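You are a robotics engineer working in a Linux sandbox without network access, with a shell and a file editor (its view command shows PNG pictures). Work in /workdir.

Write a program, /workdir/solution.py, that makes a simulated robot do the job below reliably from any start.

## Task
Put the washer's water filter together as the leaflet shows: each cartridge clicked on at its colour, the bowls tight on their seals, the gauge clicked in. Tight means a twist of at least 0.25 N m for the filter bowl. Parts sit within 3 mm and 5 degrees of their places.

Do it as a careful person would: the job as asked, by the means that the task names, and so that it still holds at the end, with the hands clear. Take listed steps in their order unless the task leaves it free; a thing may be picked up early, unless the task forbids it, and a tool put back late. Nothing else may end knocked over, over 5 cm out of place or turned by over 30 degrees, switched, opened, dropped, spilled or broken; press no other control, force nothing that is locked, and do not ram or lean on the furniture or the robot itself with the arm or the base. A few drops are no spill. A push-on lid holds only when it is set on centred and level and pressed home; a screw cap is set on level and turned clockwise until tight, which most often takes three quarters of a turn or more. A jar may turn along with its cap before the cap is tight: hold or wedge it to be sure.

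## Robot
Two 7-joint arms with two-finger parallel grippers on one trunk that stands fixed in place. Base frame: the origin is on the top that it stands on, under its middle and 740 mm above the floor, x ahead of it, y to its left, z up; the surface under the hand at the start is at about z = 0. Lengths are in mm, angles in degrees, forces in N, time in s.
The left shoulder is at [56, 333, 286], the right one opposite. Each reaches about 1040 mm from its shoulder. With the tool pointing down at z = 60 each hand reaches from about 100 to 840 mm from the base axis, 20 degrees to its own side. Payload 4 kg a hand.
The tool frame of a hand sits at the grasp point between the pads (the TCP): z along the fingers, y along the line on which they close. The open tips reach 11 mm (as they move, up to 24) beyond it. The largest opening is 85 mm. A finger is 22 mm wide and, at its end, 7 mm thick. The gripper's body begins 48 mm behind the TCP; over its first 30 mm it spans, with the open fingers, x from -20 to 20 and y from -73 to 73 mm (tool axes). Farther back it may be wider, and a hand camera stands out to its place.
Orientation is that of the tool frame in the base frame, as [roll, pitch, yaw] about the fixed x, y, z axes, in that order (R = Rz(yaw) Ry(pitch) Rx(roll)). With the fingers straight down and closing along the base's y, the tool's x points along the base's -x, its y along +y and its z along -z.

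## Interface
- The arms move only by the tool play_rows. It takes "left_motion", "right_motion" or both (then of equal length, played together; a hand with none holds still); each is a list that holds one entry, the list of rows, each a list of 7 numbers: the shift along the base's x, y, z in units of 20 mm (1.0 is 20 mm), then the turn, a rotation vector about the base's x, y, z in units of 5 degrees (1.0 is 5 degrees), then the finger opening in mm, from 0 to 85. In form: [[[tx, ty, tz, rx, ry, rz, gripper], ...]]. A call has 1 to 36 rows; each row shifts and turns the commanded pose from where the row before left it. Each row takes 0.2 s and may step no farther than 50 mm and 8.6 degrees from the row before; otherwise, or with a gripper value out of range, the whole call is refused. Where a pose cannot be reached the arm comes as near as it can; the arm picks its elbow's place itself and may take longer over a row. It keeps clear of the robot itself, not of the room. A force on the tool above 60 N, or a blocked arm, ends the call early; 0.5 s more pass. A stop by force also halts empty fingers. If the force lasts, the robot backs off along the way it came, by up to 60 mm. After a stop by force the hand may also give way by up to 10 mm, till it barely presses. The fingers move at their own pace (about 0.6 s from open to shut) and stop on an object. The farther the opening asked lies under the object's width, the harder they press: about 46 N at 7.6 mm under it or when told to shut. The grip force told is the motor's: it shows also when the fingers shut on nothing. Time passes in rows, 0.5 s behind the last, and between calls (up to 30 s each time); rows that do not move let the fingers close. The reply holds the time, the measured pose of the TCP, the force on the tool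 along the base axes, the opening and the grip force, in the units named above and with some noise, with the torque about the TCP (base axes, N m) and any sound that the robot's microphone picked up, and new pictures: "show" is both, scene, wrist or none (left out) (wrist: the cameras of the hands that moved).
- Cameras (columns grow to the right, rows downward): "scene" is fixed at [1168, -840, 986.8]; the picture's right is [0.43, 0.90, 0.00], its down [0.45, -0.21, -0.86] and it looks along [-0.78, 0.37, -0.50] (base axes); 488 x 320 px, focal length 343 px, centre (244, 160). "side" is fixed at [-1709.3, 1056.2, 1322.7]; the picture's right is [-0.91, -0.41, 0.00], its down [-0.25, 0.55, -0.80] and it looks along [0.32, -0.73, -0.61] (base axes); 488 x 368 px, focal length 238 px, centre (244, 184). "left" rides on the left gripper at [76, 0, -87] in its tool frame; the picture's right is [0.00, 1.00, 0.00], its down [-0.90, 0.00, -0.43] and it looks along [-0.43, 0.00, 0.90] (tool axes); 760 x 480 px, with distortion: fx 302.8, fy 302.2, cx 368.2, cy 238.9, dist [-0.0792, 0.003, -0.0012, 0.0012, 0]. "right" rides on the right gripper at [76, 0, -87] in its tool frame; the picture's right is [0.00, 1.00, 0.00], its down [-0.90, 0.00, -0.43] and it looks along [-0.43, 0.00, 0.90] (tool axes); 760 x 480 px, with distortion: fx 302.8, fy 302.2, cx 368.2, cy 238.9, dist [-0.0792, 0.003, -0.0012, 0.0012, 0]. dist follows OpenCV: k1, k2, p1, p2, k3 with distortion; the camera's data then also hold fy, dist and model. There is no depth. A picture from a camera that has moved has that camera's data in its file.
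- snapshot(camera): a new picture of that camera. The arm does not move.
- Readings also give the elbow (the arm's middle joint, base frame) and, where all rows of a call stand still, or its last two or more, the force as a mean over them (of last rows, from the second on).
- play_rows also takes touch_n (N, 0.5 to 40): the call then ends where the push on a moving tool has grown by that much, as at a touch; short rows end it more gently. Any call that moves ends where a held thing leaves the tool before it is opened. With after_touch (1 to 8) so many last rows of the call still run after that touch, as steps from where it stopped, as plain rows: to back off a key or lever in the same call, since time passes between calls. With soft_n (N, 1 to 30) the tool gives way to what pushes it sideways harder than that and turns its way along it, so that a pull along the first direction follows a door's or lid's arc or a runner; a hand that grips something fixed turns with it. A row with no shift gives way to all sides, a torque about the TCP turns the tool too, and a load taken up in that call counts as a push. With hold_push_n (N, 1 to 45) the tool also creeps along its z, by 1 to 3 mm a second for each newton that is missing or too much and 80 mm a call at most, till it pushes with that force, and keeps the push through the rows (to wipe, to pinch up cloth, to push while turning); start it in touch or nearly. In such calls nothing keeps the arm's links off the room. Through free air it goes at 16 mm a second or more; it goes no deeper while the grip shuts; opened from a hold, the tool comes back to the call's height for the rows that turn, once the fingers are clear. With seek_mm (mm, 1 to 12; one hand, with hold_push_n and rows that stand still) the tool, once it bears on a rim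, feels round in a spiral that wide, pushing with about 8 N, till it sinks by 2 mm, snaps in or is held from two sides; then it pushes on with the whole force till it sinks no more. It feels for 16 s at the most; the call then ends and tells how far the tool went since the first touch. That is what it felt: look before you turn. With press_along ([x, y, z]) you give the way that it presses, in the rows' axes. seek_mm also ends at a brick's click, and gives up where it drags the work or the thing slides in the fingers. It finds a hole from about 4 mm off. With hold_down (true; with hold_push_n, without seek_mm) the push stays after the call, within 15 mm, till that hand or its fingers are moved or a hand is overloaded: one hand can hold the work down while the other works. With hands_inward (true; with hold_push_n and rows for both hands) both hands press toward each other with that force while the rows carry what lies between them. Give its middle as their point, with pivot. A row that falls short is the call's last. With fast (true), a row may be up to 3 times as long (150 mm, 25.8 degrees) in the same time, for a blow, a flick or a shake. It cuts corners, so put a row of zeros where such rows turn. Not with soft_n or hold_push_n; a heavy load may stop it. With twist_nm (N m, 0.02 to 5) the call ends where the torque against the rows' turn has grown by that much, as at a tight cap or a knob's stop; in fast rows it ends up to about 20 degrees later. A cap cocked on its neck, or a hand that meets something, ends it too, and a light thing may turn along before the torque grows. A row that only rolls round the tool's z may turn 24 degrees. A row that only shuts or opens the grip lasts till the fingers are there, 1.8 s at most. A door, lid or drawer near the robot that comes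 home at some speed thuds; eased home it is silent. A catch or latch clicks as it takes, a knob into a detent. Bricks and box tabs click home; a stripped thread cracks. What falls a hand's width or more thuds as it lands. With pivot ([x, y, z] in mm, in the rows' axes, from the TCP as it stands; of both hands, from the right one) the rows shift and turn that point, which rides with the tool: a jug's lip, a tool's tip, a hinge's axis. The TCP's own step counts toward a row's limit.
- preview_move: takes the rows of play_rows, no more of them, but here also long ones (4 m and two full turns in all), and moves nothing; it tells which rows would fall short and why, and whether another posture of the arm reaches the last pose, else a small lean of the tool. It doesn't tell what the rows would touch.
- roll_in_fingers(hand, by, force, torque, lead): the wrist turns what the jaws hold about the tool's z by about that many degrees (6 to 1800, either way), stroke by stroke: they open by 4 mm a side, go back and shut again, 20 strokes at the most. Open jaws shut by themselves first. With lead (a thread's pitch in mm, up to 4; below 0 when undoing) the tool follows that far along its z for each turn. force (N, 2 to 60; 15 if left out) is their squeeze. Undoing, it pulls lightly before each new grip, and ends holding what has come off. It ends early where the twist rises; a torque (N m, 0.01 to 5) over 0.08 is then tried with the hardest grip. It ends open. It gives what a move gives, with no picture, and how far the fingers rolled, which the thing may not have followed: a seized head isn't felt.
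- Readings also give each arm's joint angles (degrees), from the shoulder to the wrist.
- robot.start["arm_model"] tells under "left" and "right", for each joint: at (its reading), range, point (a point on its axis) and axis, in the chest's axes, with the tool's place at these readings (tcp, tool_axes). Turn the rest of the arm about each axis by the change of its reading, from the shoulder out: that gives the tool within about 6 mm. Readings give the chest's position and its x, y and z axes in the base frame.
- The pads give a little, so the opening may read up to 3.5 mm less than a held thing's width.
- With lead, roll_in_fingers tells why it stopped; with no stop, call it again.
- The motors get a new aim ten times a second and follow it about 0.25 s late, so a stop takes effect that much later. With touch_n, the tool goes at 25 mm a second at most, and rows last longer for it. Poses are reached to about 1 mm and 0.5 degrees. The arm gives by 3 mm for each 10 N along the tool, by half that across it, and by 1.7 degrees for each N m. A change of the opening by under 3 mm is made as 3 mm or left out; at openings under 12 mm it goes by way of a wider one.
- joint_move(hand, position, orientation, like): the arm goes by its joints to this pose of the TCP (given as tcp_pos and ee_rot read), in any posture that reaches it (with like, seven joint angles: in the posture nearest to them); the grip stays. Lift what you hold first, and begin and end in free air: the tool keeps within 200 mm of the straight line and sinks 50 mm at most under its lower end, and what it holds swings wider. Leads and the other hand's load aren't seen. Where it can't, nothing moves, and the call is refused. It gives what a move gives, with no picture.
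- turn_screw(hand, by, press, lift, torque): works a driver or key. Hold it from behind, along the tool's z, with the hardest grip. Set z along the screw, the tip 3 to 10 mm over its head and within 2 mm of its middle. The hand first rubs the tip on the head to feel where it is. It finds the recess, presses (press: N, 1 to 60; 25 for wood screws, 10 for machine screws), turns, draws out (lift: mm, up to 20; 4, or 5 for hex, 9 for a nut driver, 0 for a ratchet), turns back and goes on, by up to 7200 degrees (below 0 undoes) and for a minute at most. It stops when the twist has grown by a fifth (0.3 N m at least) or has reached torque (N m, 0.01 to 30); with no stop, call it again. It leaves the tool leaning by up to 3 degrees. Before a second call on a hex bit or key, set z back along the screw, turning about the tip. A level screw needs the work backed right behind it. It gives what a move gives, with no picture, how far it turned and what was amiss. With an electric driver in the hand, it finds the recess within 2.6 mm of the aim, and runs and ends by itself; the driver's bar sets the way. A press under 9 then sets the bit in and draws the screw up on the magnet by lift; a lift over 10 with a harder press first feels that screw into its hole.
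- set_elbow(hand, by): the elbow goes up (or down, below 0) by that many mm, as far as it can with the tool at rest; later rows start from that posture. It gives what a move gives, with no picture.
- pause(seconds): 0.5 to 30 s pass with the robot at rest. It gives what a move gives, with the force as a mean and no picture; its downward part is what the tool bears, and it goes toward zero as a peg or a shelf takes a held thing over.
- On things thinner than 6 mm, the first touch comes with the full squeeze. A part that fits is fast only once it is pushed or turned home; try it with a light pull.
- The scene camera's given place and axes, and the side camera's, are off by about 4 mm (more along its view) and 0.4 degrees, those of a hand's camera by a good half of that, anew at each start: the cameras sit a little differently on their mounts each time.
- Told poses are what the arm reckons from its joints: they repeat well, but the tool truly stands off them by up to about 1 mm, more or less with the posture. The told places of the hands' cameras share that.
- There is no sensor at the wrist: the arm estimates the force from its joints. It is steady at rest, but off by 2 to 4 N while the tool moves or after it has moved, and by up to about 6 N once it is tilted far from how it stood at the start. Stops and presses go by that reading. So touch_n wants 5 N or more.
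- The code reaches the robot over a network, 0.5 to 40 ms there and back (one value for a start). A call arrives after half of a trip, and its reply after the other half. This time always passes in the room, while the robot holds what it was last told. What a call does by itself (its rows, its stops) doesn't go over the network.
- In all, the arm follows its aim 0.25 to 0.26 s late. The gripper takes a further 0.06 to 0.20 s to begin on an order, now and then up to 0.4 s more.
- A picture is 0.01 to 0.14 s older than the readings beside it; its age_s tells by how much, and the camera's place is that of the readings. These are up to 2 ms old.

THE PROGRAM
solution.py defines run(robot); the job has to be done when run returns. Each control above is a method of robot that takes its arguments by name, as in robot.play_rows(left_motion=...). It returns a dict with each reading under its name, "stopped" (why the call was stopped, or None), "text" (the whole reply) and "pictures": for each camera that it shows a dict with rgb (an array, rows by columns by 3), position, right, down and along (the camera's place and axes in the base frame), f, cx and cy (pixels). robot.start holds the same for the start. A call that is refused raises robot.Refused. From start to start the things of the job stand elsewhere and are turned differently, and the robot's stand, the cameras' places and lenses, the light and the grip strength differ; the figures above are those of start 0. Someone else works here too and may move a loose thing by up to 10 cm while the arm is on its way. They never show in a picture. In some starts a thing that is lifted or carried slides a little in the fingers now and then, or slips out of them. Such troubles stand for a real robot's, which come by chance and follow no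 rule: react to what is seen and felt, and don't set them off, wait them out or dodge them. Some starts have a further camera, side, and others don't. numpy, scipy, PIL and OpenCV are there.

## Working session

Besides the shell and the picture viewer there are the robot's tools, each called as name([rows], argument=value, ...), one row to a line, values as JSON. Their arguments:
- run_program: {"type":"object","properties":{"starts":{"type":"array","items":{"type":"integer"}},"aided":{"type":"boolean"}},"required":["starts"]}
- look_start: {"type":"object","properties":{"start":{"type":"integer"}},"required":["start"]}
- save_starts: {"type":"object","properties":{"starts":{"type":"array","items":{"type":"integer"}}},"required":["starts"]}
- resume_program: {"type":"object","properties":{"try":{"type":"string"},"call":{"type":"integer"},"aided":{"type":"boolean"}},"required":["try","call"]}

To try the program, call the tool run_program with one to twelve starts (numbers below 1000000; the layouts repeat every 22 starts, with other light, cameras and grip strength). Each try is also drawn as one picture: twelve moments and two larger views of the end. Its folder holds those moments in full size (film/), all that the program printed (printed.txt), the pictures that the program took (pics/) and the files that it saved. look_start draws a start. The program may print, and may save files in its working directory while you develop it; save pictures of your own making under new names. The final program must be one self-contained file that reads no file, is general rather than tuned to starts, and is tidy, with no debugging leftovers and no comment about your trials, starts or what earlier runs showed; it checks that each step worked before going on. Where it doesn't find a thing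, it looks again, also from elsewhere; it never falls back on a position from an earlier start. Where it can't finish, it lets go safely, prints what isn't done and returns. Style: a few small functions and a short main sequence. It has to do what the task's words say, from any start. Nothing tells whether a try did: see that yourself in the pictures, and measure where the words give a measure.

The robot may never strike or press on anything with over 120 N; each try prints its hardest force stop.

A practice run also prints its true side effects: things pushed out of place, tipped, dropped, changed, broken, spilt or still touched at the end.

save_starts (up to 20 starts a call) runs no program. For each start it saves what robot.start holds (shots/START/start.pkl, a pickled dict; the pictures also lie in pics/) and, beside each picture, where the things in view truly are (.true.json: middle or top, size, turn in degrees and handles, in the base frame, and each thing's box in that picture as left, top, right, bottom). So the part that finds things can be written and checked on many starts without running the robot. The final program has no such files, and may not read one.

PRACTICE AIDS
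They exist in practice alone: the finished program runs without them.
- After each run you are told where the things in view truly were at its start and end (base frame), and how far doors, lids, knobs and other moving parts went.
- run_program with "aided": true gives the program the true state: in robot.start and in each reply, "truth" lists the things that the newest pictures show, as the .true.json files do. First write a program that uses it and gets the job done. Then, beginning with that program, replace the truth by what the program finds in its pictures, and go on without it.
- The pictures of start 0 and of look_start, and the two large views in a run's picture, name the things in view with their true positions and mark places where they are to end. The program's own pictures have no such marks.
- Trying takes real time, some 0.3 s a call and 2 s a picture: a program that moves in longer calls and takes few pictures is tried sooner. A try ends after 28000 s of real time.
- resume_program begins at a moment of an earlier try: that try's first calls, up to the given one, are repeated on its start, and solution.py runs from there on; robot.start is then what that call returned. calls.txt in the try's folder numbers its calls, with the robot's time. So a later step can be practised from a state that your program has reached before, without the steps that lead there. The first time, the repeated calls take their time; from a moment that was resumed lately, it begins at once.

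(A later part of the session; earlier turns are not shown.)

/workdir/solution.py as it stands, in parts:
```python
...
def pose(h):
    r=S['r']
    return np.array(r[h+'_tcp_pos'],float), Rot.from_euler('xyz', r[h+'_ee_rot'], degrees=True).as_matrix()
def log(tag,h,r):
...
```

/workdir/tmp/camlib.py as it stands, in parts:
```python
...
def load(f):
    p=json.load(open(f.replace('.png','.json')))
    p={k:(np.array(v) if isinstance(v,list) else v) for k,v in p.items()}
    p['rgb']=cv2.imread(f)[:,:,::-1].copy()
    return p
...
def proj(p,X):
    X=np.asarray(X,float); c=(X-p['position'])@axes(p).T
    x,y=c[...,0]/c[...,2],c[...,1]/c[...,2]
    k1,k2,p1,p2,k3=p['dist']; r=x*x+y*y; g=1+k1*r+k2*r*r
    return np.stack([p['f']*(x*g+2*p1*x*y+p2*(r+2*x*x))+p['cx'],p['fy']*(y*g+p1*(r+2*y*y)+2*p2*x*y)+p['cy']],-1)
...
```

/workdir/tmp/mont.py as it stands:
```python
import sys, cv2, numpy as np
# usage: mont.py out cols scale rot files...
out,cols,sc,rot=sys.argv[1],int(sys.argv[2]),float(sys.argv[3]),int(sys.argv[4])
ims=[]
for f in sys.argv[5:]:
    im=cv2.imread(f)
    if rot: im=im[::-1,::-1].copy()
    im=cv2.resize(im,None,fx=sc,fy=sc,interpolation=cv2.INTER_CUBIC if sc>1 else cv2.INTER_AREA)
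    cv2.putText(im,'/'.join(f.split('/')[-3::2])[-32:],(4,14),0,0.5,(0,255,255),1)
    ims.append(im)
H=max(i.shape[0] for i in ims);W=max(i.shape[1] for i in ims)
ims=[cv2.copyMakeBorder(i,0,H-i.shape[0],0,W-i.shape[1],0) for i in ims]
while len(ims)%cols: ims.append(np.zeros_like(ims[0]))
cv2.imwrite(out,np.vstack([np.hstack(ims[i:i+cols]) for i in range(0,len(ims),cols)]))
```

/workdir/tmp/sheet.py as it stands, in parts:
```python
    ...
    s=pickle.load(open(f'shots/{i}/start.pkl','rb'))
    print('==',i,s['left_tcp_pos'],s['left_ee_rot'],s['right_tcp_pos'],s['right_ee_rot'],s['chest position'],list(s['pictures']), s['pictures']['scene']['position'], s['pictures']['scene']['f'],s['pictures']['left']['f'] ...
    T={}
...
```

```bash
cd /workdir; cut -c1-400 runs/010_start25/printed.txt; tail -1 runs/010_start25/calls.txt; P=runs/010_start25/pics; python3 tmp/mont.py tmp/a.png 3 0.7 1 $(ls $P/*_left.png | tail -n 8 ) runs/010_start25/film/11*
```

```text
go [ 300 -100  300] right t 162.7 p [300.5, -100.8, 299.2] [-180.0, 0.4, -45.4] F [-0.7, 0.6, -0.5] T [-0.24, -0.06, 0.1] w 84.7 0.1 q [58.3, 4.2, 16.6, 103.8, -1.7, 72.2, -86.6] stop None []
go [ 450 -350  330] right t 165.2 p [450.4, -350.1, 330.1] [179.7, 0.2, -90.0] F [1.3, -0.2, -0.5] T [-0.03, 0.28, 0.06] w 84.7 0.0 q [29.2, 12.9, 41.4, 90.3, -8.7, 80.3, -77.0] stop None []
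go [ 500 -450  330] right t 168.1 p [499.3, -450.1, 329.4] [-179.9, -0.3, 179.9] F [0.3, -0.6, -1.2] T [-0.06, 0.11, 0.03] w 84.7 0.0 q [21.3, 27.1, 59.8, 78.8, -22.9, 87.2, -143.3] stop None []
go [380 200 300] left t 171.8 p [380.1, 200.0, 299.6] [-179.9, -0.3, 60.1] F [0.9, 1.3, -0.3] T [-0.17, 0.16, 0.08] w 85.3 0.1 q [-118.9, -10.1, -130.1, 100.2, -7.7, 73.5, -69.5] stop None []
go [ 300 -100  250] left t 175.6 p [300.5, -100.6, 250.5] [179.9, 0.3, -60.2] F [1.1, 1.7, 1.0] T [-0.33, 0.31, 0.13] w 85.3 0.1 q [-102.9, -30.5, -148.4, 79.7, -16.0, 74.6, 15.5] stop None []
go [ 196 -313  200] left t 177.3 p [235.7, -231.7, 219.3] [179.9, 0.2, -60.2] F [1.7, 2.0, 0.1] T [-0.45, 0.21, 0.0] w 60.5 0.0 q [-95.3, -45.0, -147.3, 59.8, -22.8, 81.1, 3.7] stop None ['left hand out of reach, approached as far as the arm can: row 5 (row 5: the arm would meet the other arm; short by 23.0 mm and 0.0 degrees)']
go [ 196 -313  100] left t 178.0 p [235.9, -231.6, 218.3] [179.9, 0.2, -60.1] F [-0.1, 0.7, -0.6] T [-0.28, -0.07, -0.06] w 60.5 0.0 q [-95.3, -45.1, -147.3, 59.9, -22.9, 81.0, 3.7] stop None ['left hand out of reach, approached as far as the arm can: row 1 (row 1: the arm would meet the other arm; short by 29.0 mm and 0.0 degrees)']
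go [ 196 -313   41] left t 178.8 p [235.9, -231.5, 218.3] [179.9, 0.2, -60.1] F [0.0, 0.7, -0.6] T [-0.3, -0.06, -0.08] w 60.5 0.2 q [-95.3, -45.1, -147.3, 59.9, -22.9, 81.0, 3.7] stop None ['left hand out of reach, approached as far as the arm can: row 1 (row 1: the arm would meet the other arm; short by 10.0 mm and 0.0 degrees)']
stay left t 181.0 p [235.9, -231.5, 218.3] [179.9, 0.2, -60.1] F [-0.1, 0.7, -0.6] T [-0.3, -0.05, -0.08] w 0.0 31.9 q [-95.3, -45.0, -147.3, 59.9, -22.9, 81.0, 3.7] stop None []
go [ 235.9 -231.5  348.3] left t 181.9 p [235.6, -231.7, 238.9] [179.9, 0.2, -60.1] F [2.0, 3.1, -0.7] T [-0.47, 0.31, -0.04] w 0.0 32.5 q [-95.5, -44.4, -146.7, 57.3, -22.8, 84.1, 3.3] stop None ['left hand out of reach, approached as far as the arm can: row 2 (row 2: the arm would meet the other arm; short by 8.0 mm and 0.0 degrees)']
TRUTH [('pressure gauge', [196.0, -313.0, 17.0], 0, 78.0)]
go [218.2 -60.5 170. ] left t 183.7 p [217.6, -60.2, 169.9] [-180.0, -0.5, -102.1] F [1.1, 1.6, -0.4] T [-0.28, 0.12, 0.05] w 0.0 32.3 q [-93.5, -26.3, -149.2, 103.2, -16.7, 54.6, 53.6] stop None []
go [219.7 -60.5  70. ] left t 186.6 p [220.2, -60.4, 69.3] [-180.0, -0.4, -101.9] F [0.8, 3.5, -0.6] T [-0.75, 0.05, -0.13] w 0.0 32.4 q [-97.9, -36.4, -154.2, 109.4, -24.4, 39.4, 60.4] stop None []
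TRUTH [('pressure gauge', [196.0, -313.0, 17.0], 0, 78.0)]
stay left t 205.0 p [220.5, -61.6, 47.8] [179.8, 0.0, -101.8] F [-0.8, 6.1, 8.6] T [-0.35, 0.28, -0.24] w 0.0 32.2 q [-98.5, -39.2, -155.0, 109.7, -26.6, 37.1, 62.1] stop None ['the left tool went since the first touch: [0.4, -0.7, 0.0]']
TRUTH [('pressure gauge', [196.0, -313.0, 17.0], 0, 78.0)]
stay left t 207.1 p [220.5, -61.6, 47.8] [179.9, -0.1, -101.8] F [-5.3, 14.9, 44.4] T [-0.03, 0.28, -0.24] w 0.0 33.8 q [-98.3, -39.2, -154.7, 109.7, -26.9, 37.1, 62.3] stop None []
TRUTH [('pressure gauge', [196.0, -313.0, 17.0], 0, 78.0)]
stay left t 209.2 p [220.5, -61.6, 47.9] [179.9, 0.0, -101.7] F [0.2, 1.3, 0.8] T [-0.2, 0.03, 0.05] w 59.8 0.0 q [-98.1, -39.2, -154.4, 109.6, -27.0, 37.2, 62.3] stop None []
go [220.5 -61.6 167.9] left t 210.5 p [221.1, -63.0, 148.7] [179.9, -0.1, -101.7] F [0.9, 1.1, -1.5] T [-0.37, 0.21, -0.17] w 59.8 0.1 q [-93.4, -29.2, -148.2, 103.7, -19.1, 52.5, 55.5] stop None []
TRUTH [('pressure gauge', [196.0, -313.0, 17.0], 0, 78.0)]
stay left t 211.7 p [221.2, -63.0, 148.2] [179.9, 0.0, -101.7] F [0.5, 0.9, -1.1] T [-0.33, 0.13, -0.21] w 59.8 0.1 q [-93.4, -29.3, -148.2, 103.6, -19.1, 52.5, 55.5] stop None []
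134 211.7 s play_rows
```

View /workdir/tmp/a.png

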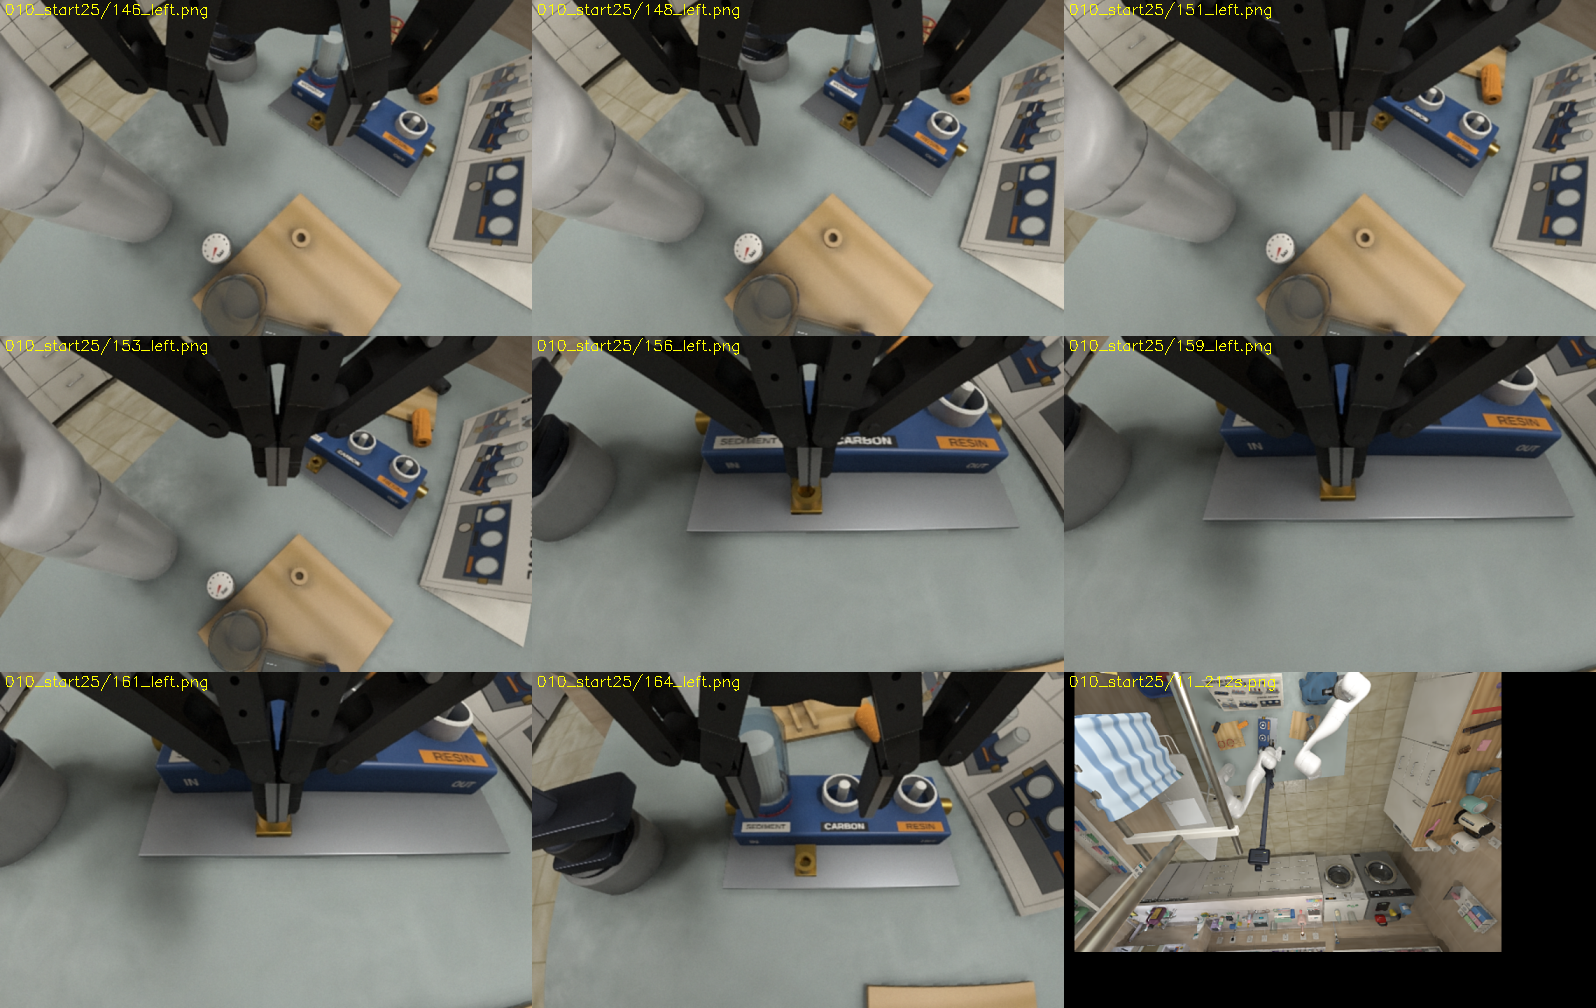

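View /workdir/runs/010_start25/film.png

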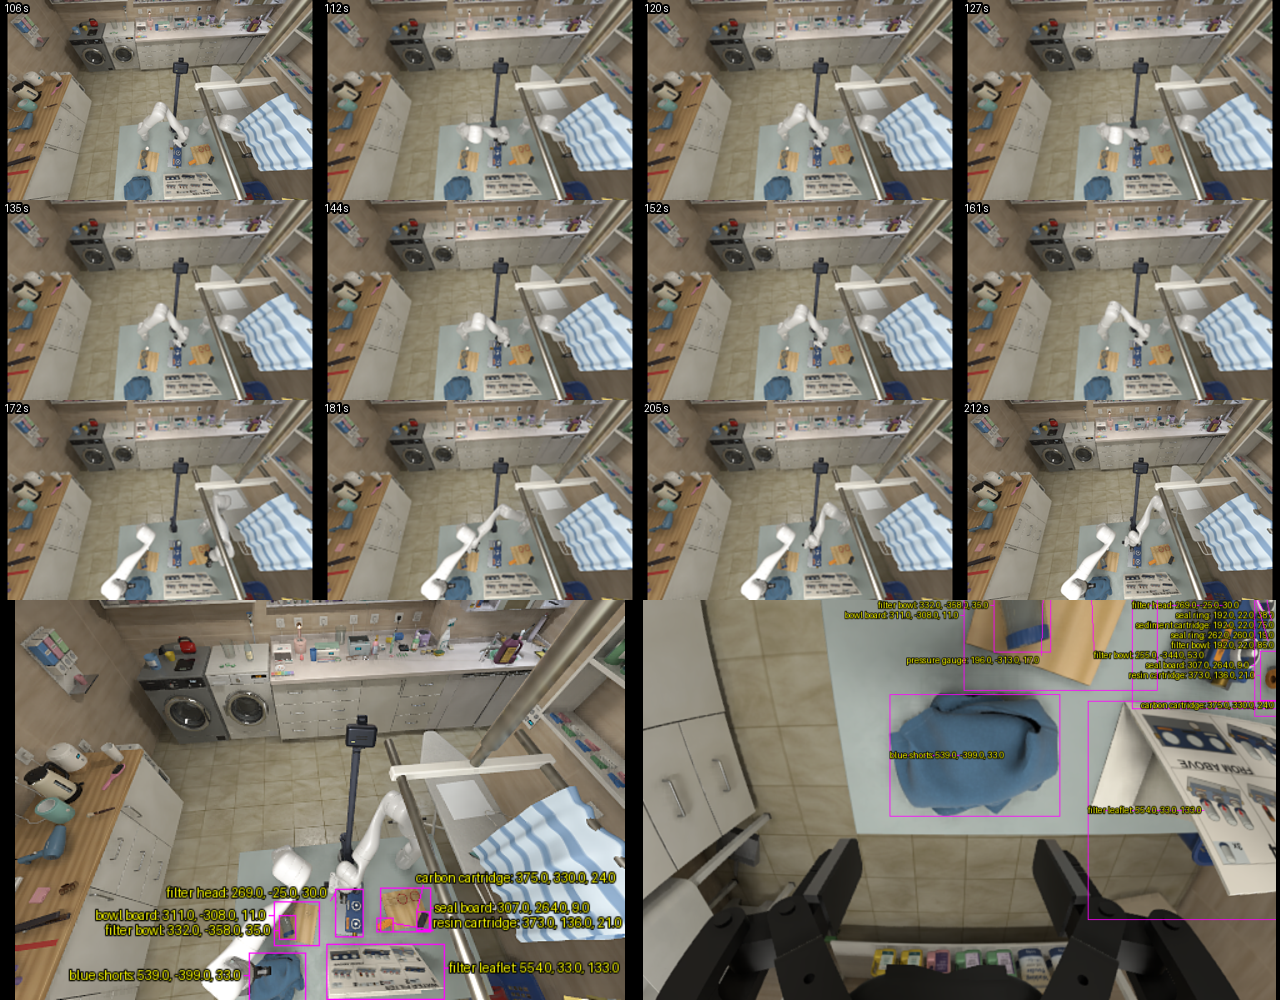

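```bash
cd /workdir
cat > src/a_head.py <<'E'
"""Assemble the water filter: seals, cartridges, bowls and gauge, in the leaflet's order.

Lengths are in mm and angles in degrees, all in the robot's base frame unless said otherwise.
"""
from dataclasses import dataclass, field, replace
from itertools import product

import cv2
import numpy as np
from scipy import ndimage
from scipy.spatial.transform import Rotation

X, Y, UP = np.eye(3)


class Setback(Exception):
    """A step did not work; the scene has to be looked at again."""


# ---------------------------------------------------------------- geometry

def norm(v):
    return np.linalg.norm(v, axis=-1)


def unit(v):
    v = np.asarray(v, float)
    return v / np.maximum(norm(v), 1e-9)[..., None]


def dot(a, b):
    return np.einsum("...i,...i", a, b)


def apply(turns, v):
    return np.einsum("...ij,...j->...i", turns, v)


def flipped(turns):
    return np.swapaxes(turns, -1, -2)


def turn(axis, degrees):
    """Rotation matrices about one axis, for any array of angles."""
    cross = np.cross(np.eye(3), axis)
    angle = np.radians(degrees)[..., None, None]
    return np.eye(3) + np.sin(angle) * cross + (1 - np.cos(angle)) * (cross @ cross)


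def rotvec(turns):
    return Rotation.from_matrix(turns.reshape(-1, 3, 3)).as_rotvec(degrees=True).reshape(turns.shape[:-1])


def from_rotvec(v):
    return Rotation.from_rotvec(v, degrees=True).as_matrix()


def frame(z, y):
    """Frames with the given z axis and a y axis as near to the given one as can be."""
    z, y = np.broadcast_arrays(unit(z), y)
    x = unit(np.cross(y, z))
    return np.stack([x, np.cross(z, x), z], -1)


def frame_about(z):
    return frame(z, Y if abs(z[1]) < 0.8 else X)


def heading(degrees):
    return turn(UP, degrees) @ X


def angle_between(a, b):
    return np.degrees(np.arccos(np.clip(dot(unit(a), unit(b)), -1, 1)))


@dataclass
class Box:
    centre: np.ndarray
    axes: np.ndarray
    half: tuple

    def distance(self, points):
        out = np.abs((points - self.centre) @ self.axes) - self.half
        return norm(np.maximum(out, 0)) + np.minimum(out.max(-1), 0)


@dataclass
class Cylinder:
    centre: np.ndarray
    axis: np.ndarray
    radius: float
    half: float

    def distance(self, points):
        offset = points - self.centre
        along = offset @ self.axis
        side = np.sqrt(np.maximum(dot(offset, offset) - along ** 2, 0)) - self.radius
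        end = np.abs(along) - self.half
        return np.hypot(np.maximum(side, 0), np.maximum(end, 0)) + np.minimum(np.maximum(side, end), 0)


@dataclass
class Rod:
    start: np.ndarray
    end: np.ndarray
    radius: float

    def distance(self, points):
        span, offset = self.end - self.start, points - self.start
        share = np.clip(offset @ span / (span @ span), 0, 1)
        return norm(offset - share[..., None] * span) - self.radius


def clearance(points, radii, solids):
    """Least gap between a set of balls (last but one axis) and the solids or the table."""
    gap = points[..., 2]
    for solid in solids:
        gap = np.minimum(gap, solid.distance(points))
    return (gap - radii).min(-1)
E
cat > src/e_arm.py <<'E'


# ---------------------------------------------------------------- the robot's body

CAMERA_AT = np.array([76.0, 0, -87])
MAST = [Cylinder(np.array([0.0, 0, 50]), UP, 62, 60), Box(np.array([-35.0, 0, 90]), np.eye(3), (85, 35, 30)),
        Rod(np.array([-30.0, 0, 100]), np.array([-115.0, 0, 900]), 30)]
ROOM = np.array([[-260, -760, 0], [760, 680, 860]])


def tip_reach(opening):
    """How far the fingertips stand out beyond the TCP; they swing on an arc."""
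    return np.sqrt(57.15 ** 2 - (opening / 2 - 5.2) ** 2) - 32.8


def finger_balls(opening):
    """Balls (x, y, z, radius in the tool frame) that fill the two fingers."""
    pad = [(x, 4, depth, 4) for x in (-7, 0, 7) for depth in (4, 10, 17)]
    pad += [(x, out, depth, radius) for x in (-6, 6) for out, depth, radius in
            ((5.5, 26, 6), (9, 36, 9), (22, 50, 11), (8, 52, 12))]
    return np.array([(x, side * (opening / 2 + out), tip_reach(opening) - depth, radius)
                     for side in (-1, 1) for x, out, depth, radius in pad])


def body_balls(opening):
    """Balls that fill the gripper's linkage, its housing and the cameras, with a margin."""
    knuckle = 40 + opening / 4
    balls = [(0, side * y, z, radius) for side in (-1, 1) for y, z, radius in
             ((knuckle, -52, 19), (50, -76, 22), (22, -70, 23))]
    balls += [(0, 0, -72, 24), (0, 0, -102, 44), (0, 0, -140, 50), (-44, 0, -98, 24), (-44, 0, -118, 22),
              (50, 0, -106, 18), (78, -12, -95, 24), (78, 12, -95, 24), (62, -25, -155, 27), (62, 25, -155, 27)]
    return np.array(balls, float)


def hand_balls(opening):
    return np.vstack([finger_balls(opening), body_balls(opening)])


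def balls_clearance(balls, places, turns, solids):
    return clearance(places[..., None, :] + balls[:, :3] @ flipped(turns), balls[:, 3], solids)


def euler_zyz(turns, sign):
    middle = sign * np.arccos(np.clip(turns[..., 2, 2], -1, 1))
    first = np.arctan2(sign * turns[..., 1, 2], sign * turns[..., 0, 2])
    last = np.arctan2(sign * turns[..., 2, 1], -sign * turns[..., 2, 0])
    return np.degrees(np.stack([first, middle, last], -1))


class Chain:
    """Kinematics of one arm. Every method takes arrays of postures or poses."""

    def __init__(self, start, side):
        model, chest = start["arm_model"][side], np.array(start["chest axes"])
        self.at, self.limits = np.array(model["at"]), np.array(model["range"])
        self.points = np.array(model["point"]) @ chest + start["chest position"]
        self.axes = unit(np.array(model["axis"]) @ chest)
        self.tcp, self.tool = read_pose(start, side)
        points, axes, tcp, tool = self.forward(np.zeros(7))
        self.base = frame(UP, axes[1])
        self.signs = np.sign([axes[j] @ self.base[:, 1 if j % 2 else 2] for j in range(7)])
        self.shoulder = np.r_[points[0, :2], points[1, 2]]
        self.upper, self.fore, self.hand = np.diff([points[1, 2], points[3, 2], points[5, 2], tcp[2]])
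        self.flange = self.base.T @ tool

    def forward(self, joints):
        """Joint points, joint axes, TCP and tool frame."""
        total, shift, points, axes = np.eye(3), np.zeros(joints.shape[:-1] + (3,)), [], []
        for j in range(7):
            points.append(total @ self.points[j] + shift)
            total = total @ turn(self.axes[j], joints[..., j] - self.at[j])
            axes.append(total @ self.axes[j])
            shift = points[-1] - total @ self.points[j]
        return np.stack(points, -2), np.stack(axes, -2), total @ self.tcp + shift, total @ self.tool

    def follow(self, joints, place, tool):
        """The least change of posture that reaches a pose, and how far it still falls short."""
        for step in range(5):
            points, axes, tcp, now = self.forward(joints)
            error = np.concatenate([(place - tcp) / 300, np.radians(rotvec(tool @ flipped(now)))], -1)
            if step == 4:
                return joints, 300 * norm(error)
            rates = np.concatenate([np.cross(axes, tcp[..., None, :] - points) / 300, axes], -1)
            pull = np.linalg.solve(flipped(rates) @ rates + 1e-4 * np.eye(6), error[..., None])
            joints = joints + np.clip(np.degrees(rates @ pull)[..., 0], -20, 20)

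    def postures(self, places, tools, swivels=(-60, -40, -20, 0, 20, 40, 60)):
        """Elbow-up postures for the poses, as (index of the pose, joint angles)."""
        reach = (places - self.hand * tools[:, :, 2] - self.shoulder) @ self.base
        bend = (dot(reach, reach) - self.upper ** 2 - self.fore ** 2) / (2 * self.upper * self.fore)
        index = np.flatnonzero(np.abs(bend) < 0.99)
        bend, line = np.degrees(np.arccos(bend[index])), unit(reach[index])
        inner = self.upper * UP + self.fore * turn(Y, bend) @ UP
        level = unit(np.cross(UP, line))
        found = []
        for swivel, wrist in product(np.radians(swivels), (1, -1)):
            hinge = np.cos(swivel) * level + np.sin(swivel) * np.cross(line, level)
            upper = frame(line, hinge) @ flipped(frame(inner, Y))
            rest = flipped(self.base @ upper @ turn(Y, bend)) @ tools[index] @ self.flange.T
            found.append(np.c_[euler_zyz(upper, 1), bend, euler_zyz(rest, wrist)] * self.signs)
        index, joints = np.tile(index, len(found)), np.vstack(found)
        keep = self.slack(joints) > 0
        return index[keep], joints[keep]

    def slack(self, joints):
        """Degrees left to the nearest joint limit; the stretched elbow counts as one."""
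        room = np.minimum(joints - self.limits[:, 0], self.limits[:, 1] - joints)
        return np.minimum(room.min(-1), np.abs(joints[..., 3]) - 12)

    def rods(self, joints):
        points, _, tcp, tool = self.forward(joints)
        camera = tcp + tool @ CAMERA_AT
        return [Rod(points[0] * [1, 1, 0], points[1], 70), Rod(points[1], points[3], 62),
                Rod(points[3], points[5], 58), Rod(points[5], tcp, 60), Rod(points[6], camera, 40)]

    def clearance(self, joints, solids):
        """Gap between the arm's links and the solids, the arm's own column or the room's bounds."""
        points, _, tcp, tool = self.forward(joints)
        path = np.concatenate([points[..., [1, 3, 5], :], (tcp - 170 * tool[..., 2])[..., None, :]], -2)
        shares = np.array([0.25, 0.5, 0.75, 1])[:, None]
        balls = np.concatenate([path[..., [j], :] + shares * (path[..., [j + 1], :] - path[..., [j], :])
                                for j in range(3)], -2)
        column = Rod(self.shoulder * [1, 1, 0], self.shoulder, 70)
        upper = Rod(0 * X, X, 0)
        own = column.distance(balls[..., 5:, :]).min(-1) - 60
        walls = np.minimum(balls - ROOM[0], ROOM[1] - balls).min((-1, -2)) - 55
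        return np.minimum(clearance(balls, np.repeat([66, 62, 56], 4), solids), np.minimum(own, walls))


def read_pose(reply, side):
    turned = Rotation.from_euler("xyz", reply[side + "_ee_rot"], degrees=True)
    return np.array(reply[side + "_tcp_pos"], float), turned.as_matrix()
E
sed -i '/upper = Rod(0 \* X, X, 0)/d' src/e_arm.py
cat > tmp/t1.py <<'E'
import sys,pickle,time; sys.path.insert(0,'tmp')
exec(open('src/a_head.py').read()+open('src/e_arm.py').read())
import camlib
np.set_printoptions(precision=2,suppress=True,linewidth=200)
s=pickle.load(open('shots/3/start.pkl','rb'))
C={h:Chain(s,h) for h in('left','right')}
for h,c in C.items(): print(h,c.signs,c.shoulder,c.upper,c.fore,c.hand,c.base[:,0],c.forward(np.zeros(7))[0])
for h,q,p in (('right',[-6.7,69.4,-110.8,108.5,63.6,101.9,161.5],[349.1,-99.7,199.8]),('right',[73.8,68.0,2.2,40.3,-2.4,71.4,21.9],[257.4,331.4,34.8]),('left',[-98.5,-39.2,-155.0,109.7,-26.6,37.1,62.1],[220.5,-61.6,47.8])):
    print(C[h].forward(np.array(q))[2]-p)
    pl,to=C[h].forward(np.array(q))[2:]
    i,j=C[h].postures(pl[None],to[None]); j2,e=C[h].follow(j,pl,to); print(np.c_[j2,e,np.abs(j2-j).max(1),norm(C[h].forward(j)[2]-pl)])
ims=[]
for f,q,w in (('029',[-6.7,69.4,-110.8,108.5,63.6,101.9,161.5],85),('031',[-6.9,69.7,-110.9,108.1,63.5,101.9,162.1],30),('033',[-11.8,54.3,-95.7,107.6,53.9,84.4,84.5],55)):
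    p=camlib.load(f'runs/003_start3/pics/{f}_left.png'); k=4
    im=cv2.resize((255*(p['rgb'][:,:,::-1]/255)**.6).astype(np.uint8),None,fx=k,fy=k,interpolation=cv2.INTER_CUBIC)
    pl,to=C['right'].forward(np.array(q))[2:]
    for b in hand_balls(w):
        Xw=pl+to@b[:3]; u=camlib.proj(p,Xw); r=b[3]*303/((Xw-p['position'])@p['along'])
        cv2.circle(im,tuple(((u+.5)*k).astype(int)),int(r*k),(0,0,255),1)
    ims.append(im[::-1,::-1][280:1080,1300:1860])
cv2.imwrite('tmp/a.png',np.hstack(ims))
ims=[]
for f in ('029','036','039','042'):
    p=camlib.load(f'runs/003_start3/pics/{f}_left.png'); im=p['rgb'][:,:,::-1].copy()
    g=np.stack(np.meshgrid(np.arange(-200,150,4.),np.arange(-100,100,4.),np.arange(0,900,4.)),-1).reshape(-1,3)
    d=np.min([m.distance(g) for m in MAST],0); u=camlib.proj(p,g[np.abs(d)<2]).astype(int); m=np.zeros((480,760),np.uint8)
    for a in u: cv2.circle(m,tuple(a),2,255,-1)
    cv2.drawContours(im,cv2.findContours(m,0,1)[0],-1,(0,0,255),1); ims.append(im[::-1,::-1])
cv2.imwrite('tmp/b.png',np.vstack([np.hstack(ims[:2]),np.hstack(ims[2:])]))
E
python3 tmp/t1.py
```

```text
left [-1.  1.  1.  1.  1.  1.  1.] [ 59.9 330.  285.7] 420.74505638395755 314.4252132853792 309.2000632354591 [ 1.  0. -0.] [[  59.9   330.    157.4 ]
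 [  59.88  335.39  285.7 ]
 [  59.88  341.79  496.15]
 [  59.84  335.38  706.45]
 [  59.82  328.98  914.91]
 [  59.83  328.81 1020.87]
 [  59.84  328.66 1188.27]]
right [ 1.  1. -1.  1. -1.  1. -1.] [  59.9 -330.   285.7] 420.76640619248866 314.3108178609316 309.40051155253445 [ 1.  0. -0.] [[  59.9  -330.    157.4 ]
 [  59.85 -335.38  285.7 ]
 [  59.92 -341.79  496.14]
 [  59.94 -335.33  706.47]
 [  59.89 -328.98  914.86]
 [  59.93 -328.82 1020.78]
 [  59.92 -328.65 1188.28]]
[-0.02 -0.19 -0.34]
[[  94.23   46.31   95.97  111.68  -47.05   79.04  -74.49    0.      2.6    18.49]
 [  94.21   46.37   95.92  111.59  132.9   -79.08  105.44    0.      2.55   17.96]
 [  92.42   32.27   79.71  111.64  -34.91   66.11  -89.04    0.      2.29   15.95]
 [  92.42   32.33   79.67  111.56  145.04  -66.15   90.9     0.      2.29   15.41]
 [  78.63   20.13   52.61  111.29  -18.72   57.36 -107.62    0.      1.73   11.25]
 [  78.7    20.17   52.59  111.25  161.25  -57.37   72.3     0.      1.68   10.8 ]
 [  38.5    15.48    0.04  109.98    0.27   54.37 -128.75    0.      0.2     1.17]
 [   0.5    23.38  -50.98  108.73   21.67   57.83 -151.09    0.      1.52   10.58]
 [   0.57   23.36  -50.99  108.77 -158.34  -57.8    28.8     0.      1.5    10.28]
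 [ -10.8    35.99  -75.41  108.43   38.59   66.67 -168.98    0.      2.08   15.28]
 [ -10.76   35.95  -75.43  108.5  -141.44  -66.62   10.93    0.      2.07   14.9 ]
 [ -12.28   49.27  -90.99  108.48 -129.15  -78.86   -2.73    0.      2.38   17.46]]
[-0.03 -0.03  0.04]
[[  89.43   75.61   62.67   41.79  -60.31   83.4    41.3     0.      1.47   12.61]
 [  89.43   75.65   62.67   41.66  119.68  -83.43 -138.82    0.      1.33   12.68]
 [  85.18   71.16   42.41   41.4   -41.18   77.05   36.22    0.      1.08    8.87]
 [  85.2    71.2    42.41   41.29  138.81  -77.08 -143.87    0.      1.01    8.83]
 [  79.48   68.52   21.42   40.85  -21.09   72.86   29.18    0.      0.59    4.8 ]
 [  79.53   68.56   21.43   40.79  158.91  -72.89 -150.89    0.      0.56    4.6 ]
 [  73.15   68.05   -0.     40.24   -0.24   71.38   21.05    0.      0.14    1.73]
 [  67.14   69.75  -21.34   39.64   20.71   72.73   12.99    0.      0.68    4.79]
 [  67.2    69.74  -21.33   39.66 -159.29  -72.7  -167.07    0.      0.66    4.74]
 [  62.29   73.26  -42.1    39.16   41.07   76.6     6.1     0.      1.17    8.83]
 [  62.33   73.24  -42.1    39.22 -138.92  -76.56 -173.98    0.      1.11    8.96]
 [  59.09   78.05  -62.1    38.84   60.53   82.38    1.08    0.      1.49   12.54]]
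[-0.95  0.47 -0.3 ]
[[  26.93   64.12  -72.69  108.66   68.81   66.77  -25.24    0.      1.54   15.  ]
 [  26.94   64.09  -72.69  108.77 -111.18  -66.73  154.64    0.      1.43   14.69]
 [  33.44   51.64  -54.59  108.87   55.08   50.87  -14.91    0.      1.37   11.69]
 [  33.48   51.6   -54.58  108.97 -124.91  -50.82  164.98    0.      1.33   11.33]
 [  46.77   41.71  -30.71  109.36   32.98   38.15    4.1     0.      0.88    6.84]
 [  67.45   37.1    -0.01  110.2    -0.36   32.9    34.74    0.      0.18    1.33]
 [  88.88   39.92   31.38  111.08  -32.91   38.37   65.07    0.      0.91    6.84]
 [  88.95   39.95   31.39  111.01  147.09  -38.42 -115.02    0.      0.88    6.48]
 [ 103.5    48.82   56.41  111.62  -53.78   51.26   83.84    0.      1.45   11.7 ]
 [ 103.53   48.87   56.4   111.52  126.22  -51.32  -96.26    0.      1.41   11.32]
 [ 111.02   61.15   75.33  111.86  -66.59   67.61   94.17    0.      1.66   15.03]
 [ 111.02   61.18   75.32  111.74  113.41  -67.65  -85.94    0.      1.55   14.68]]
```

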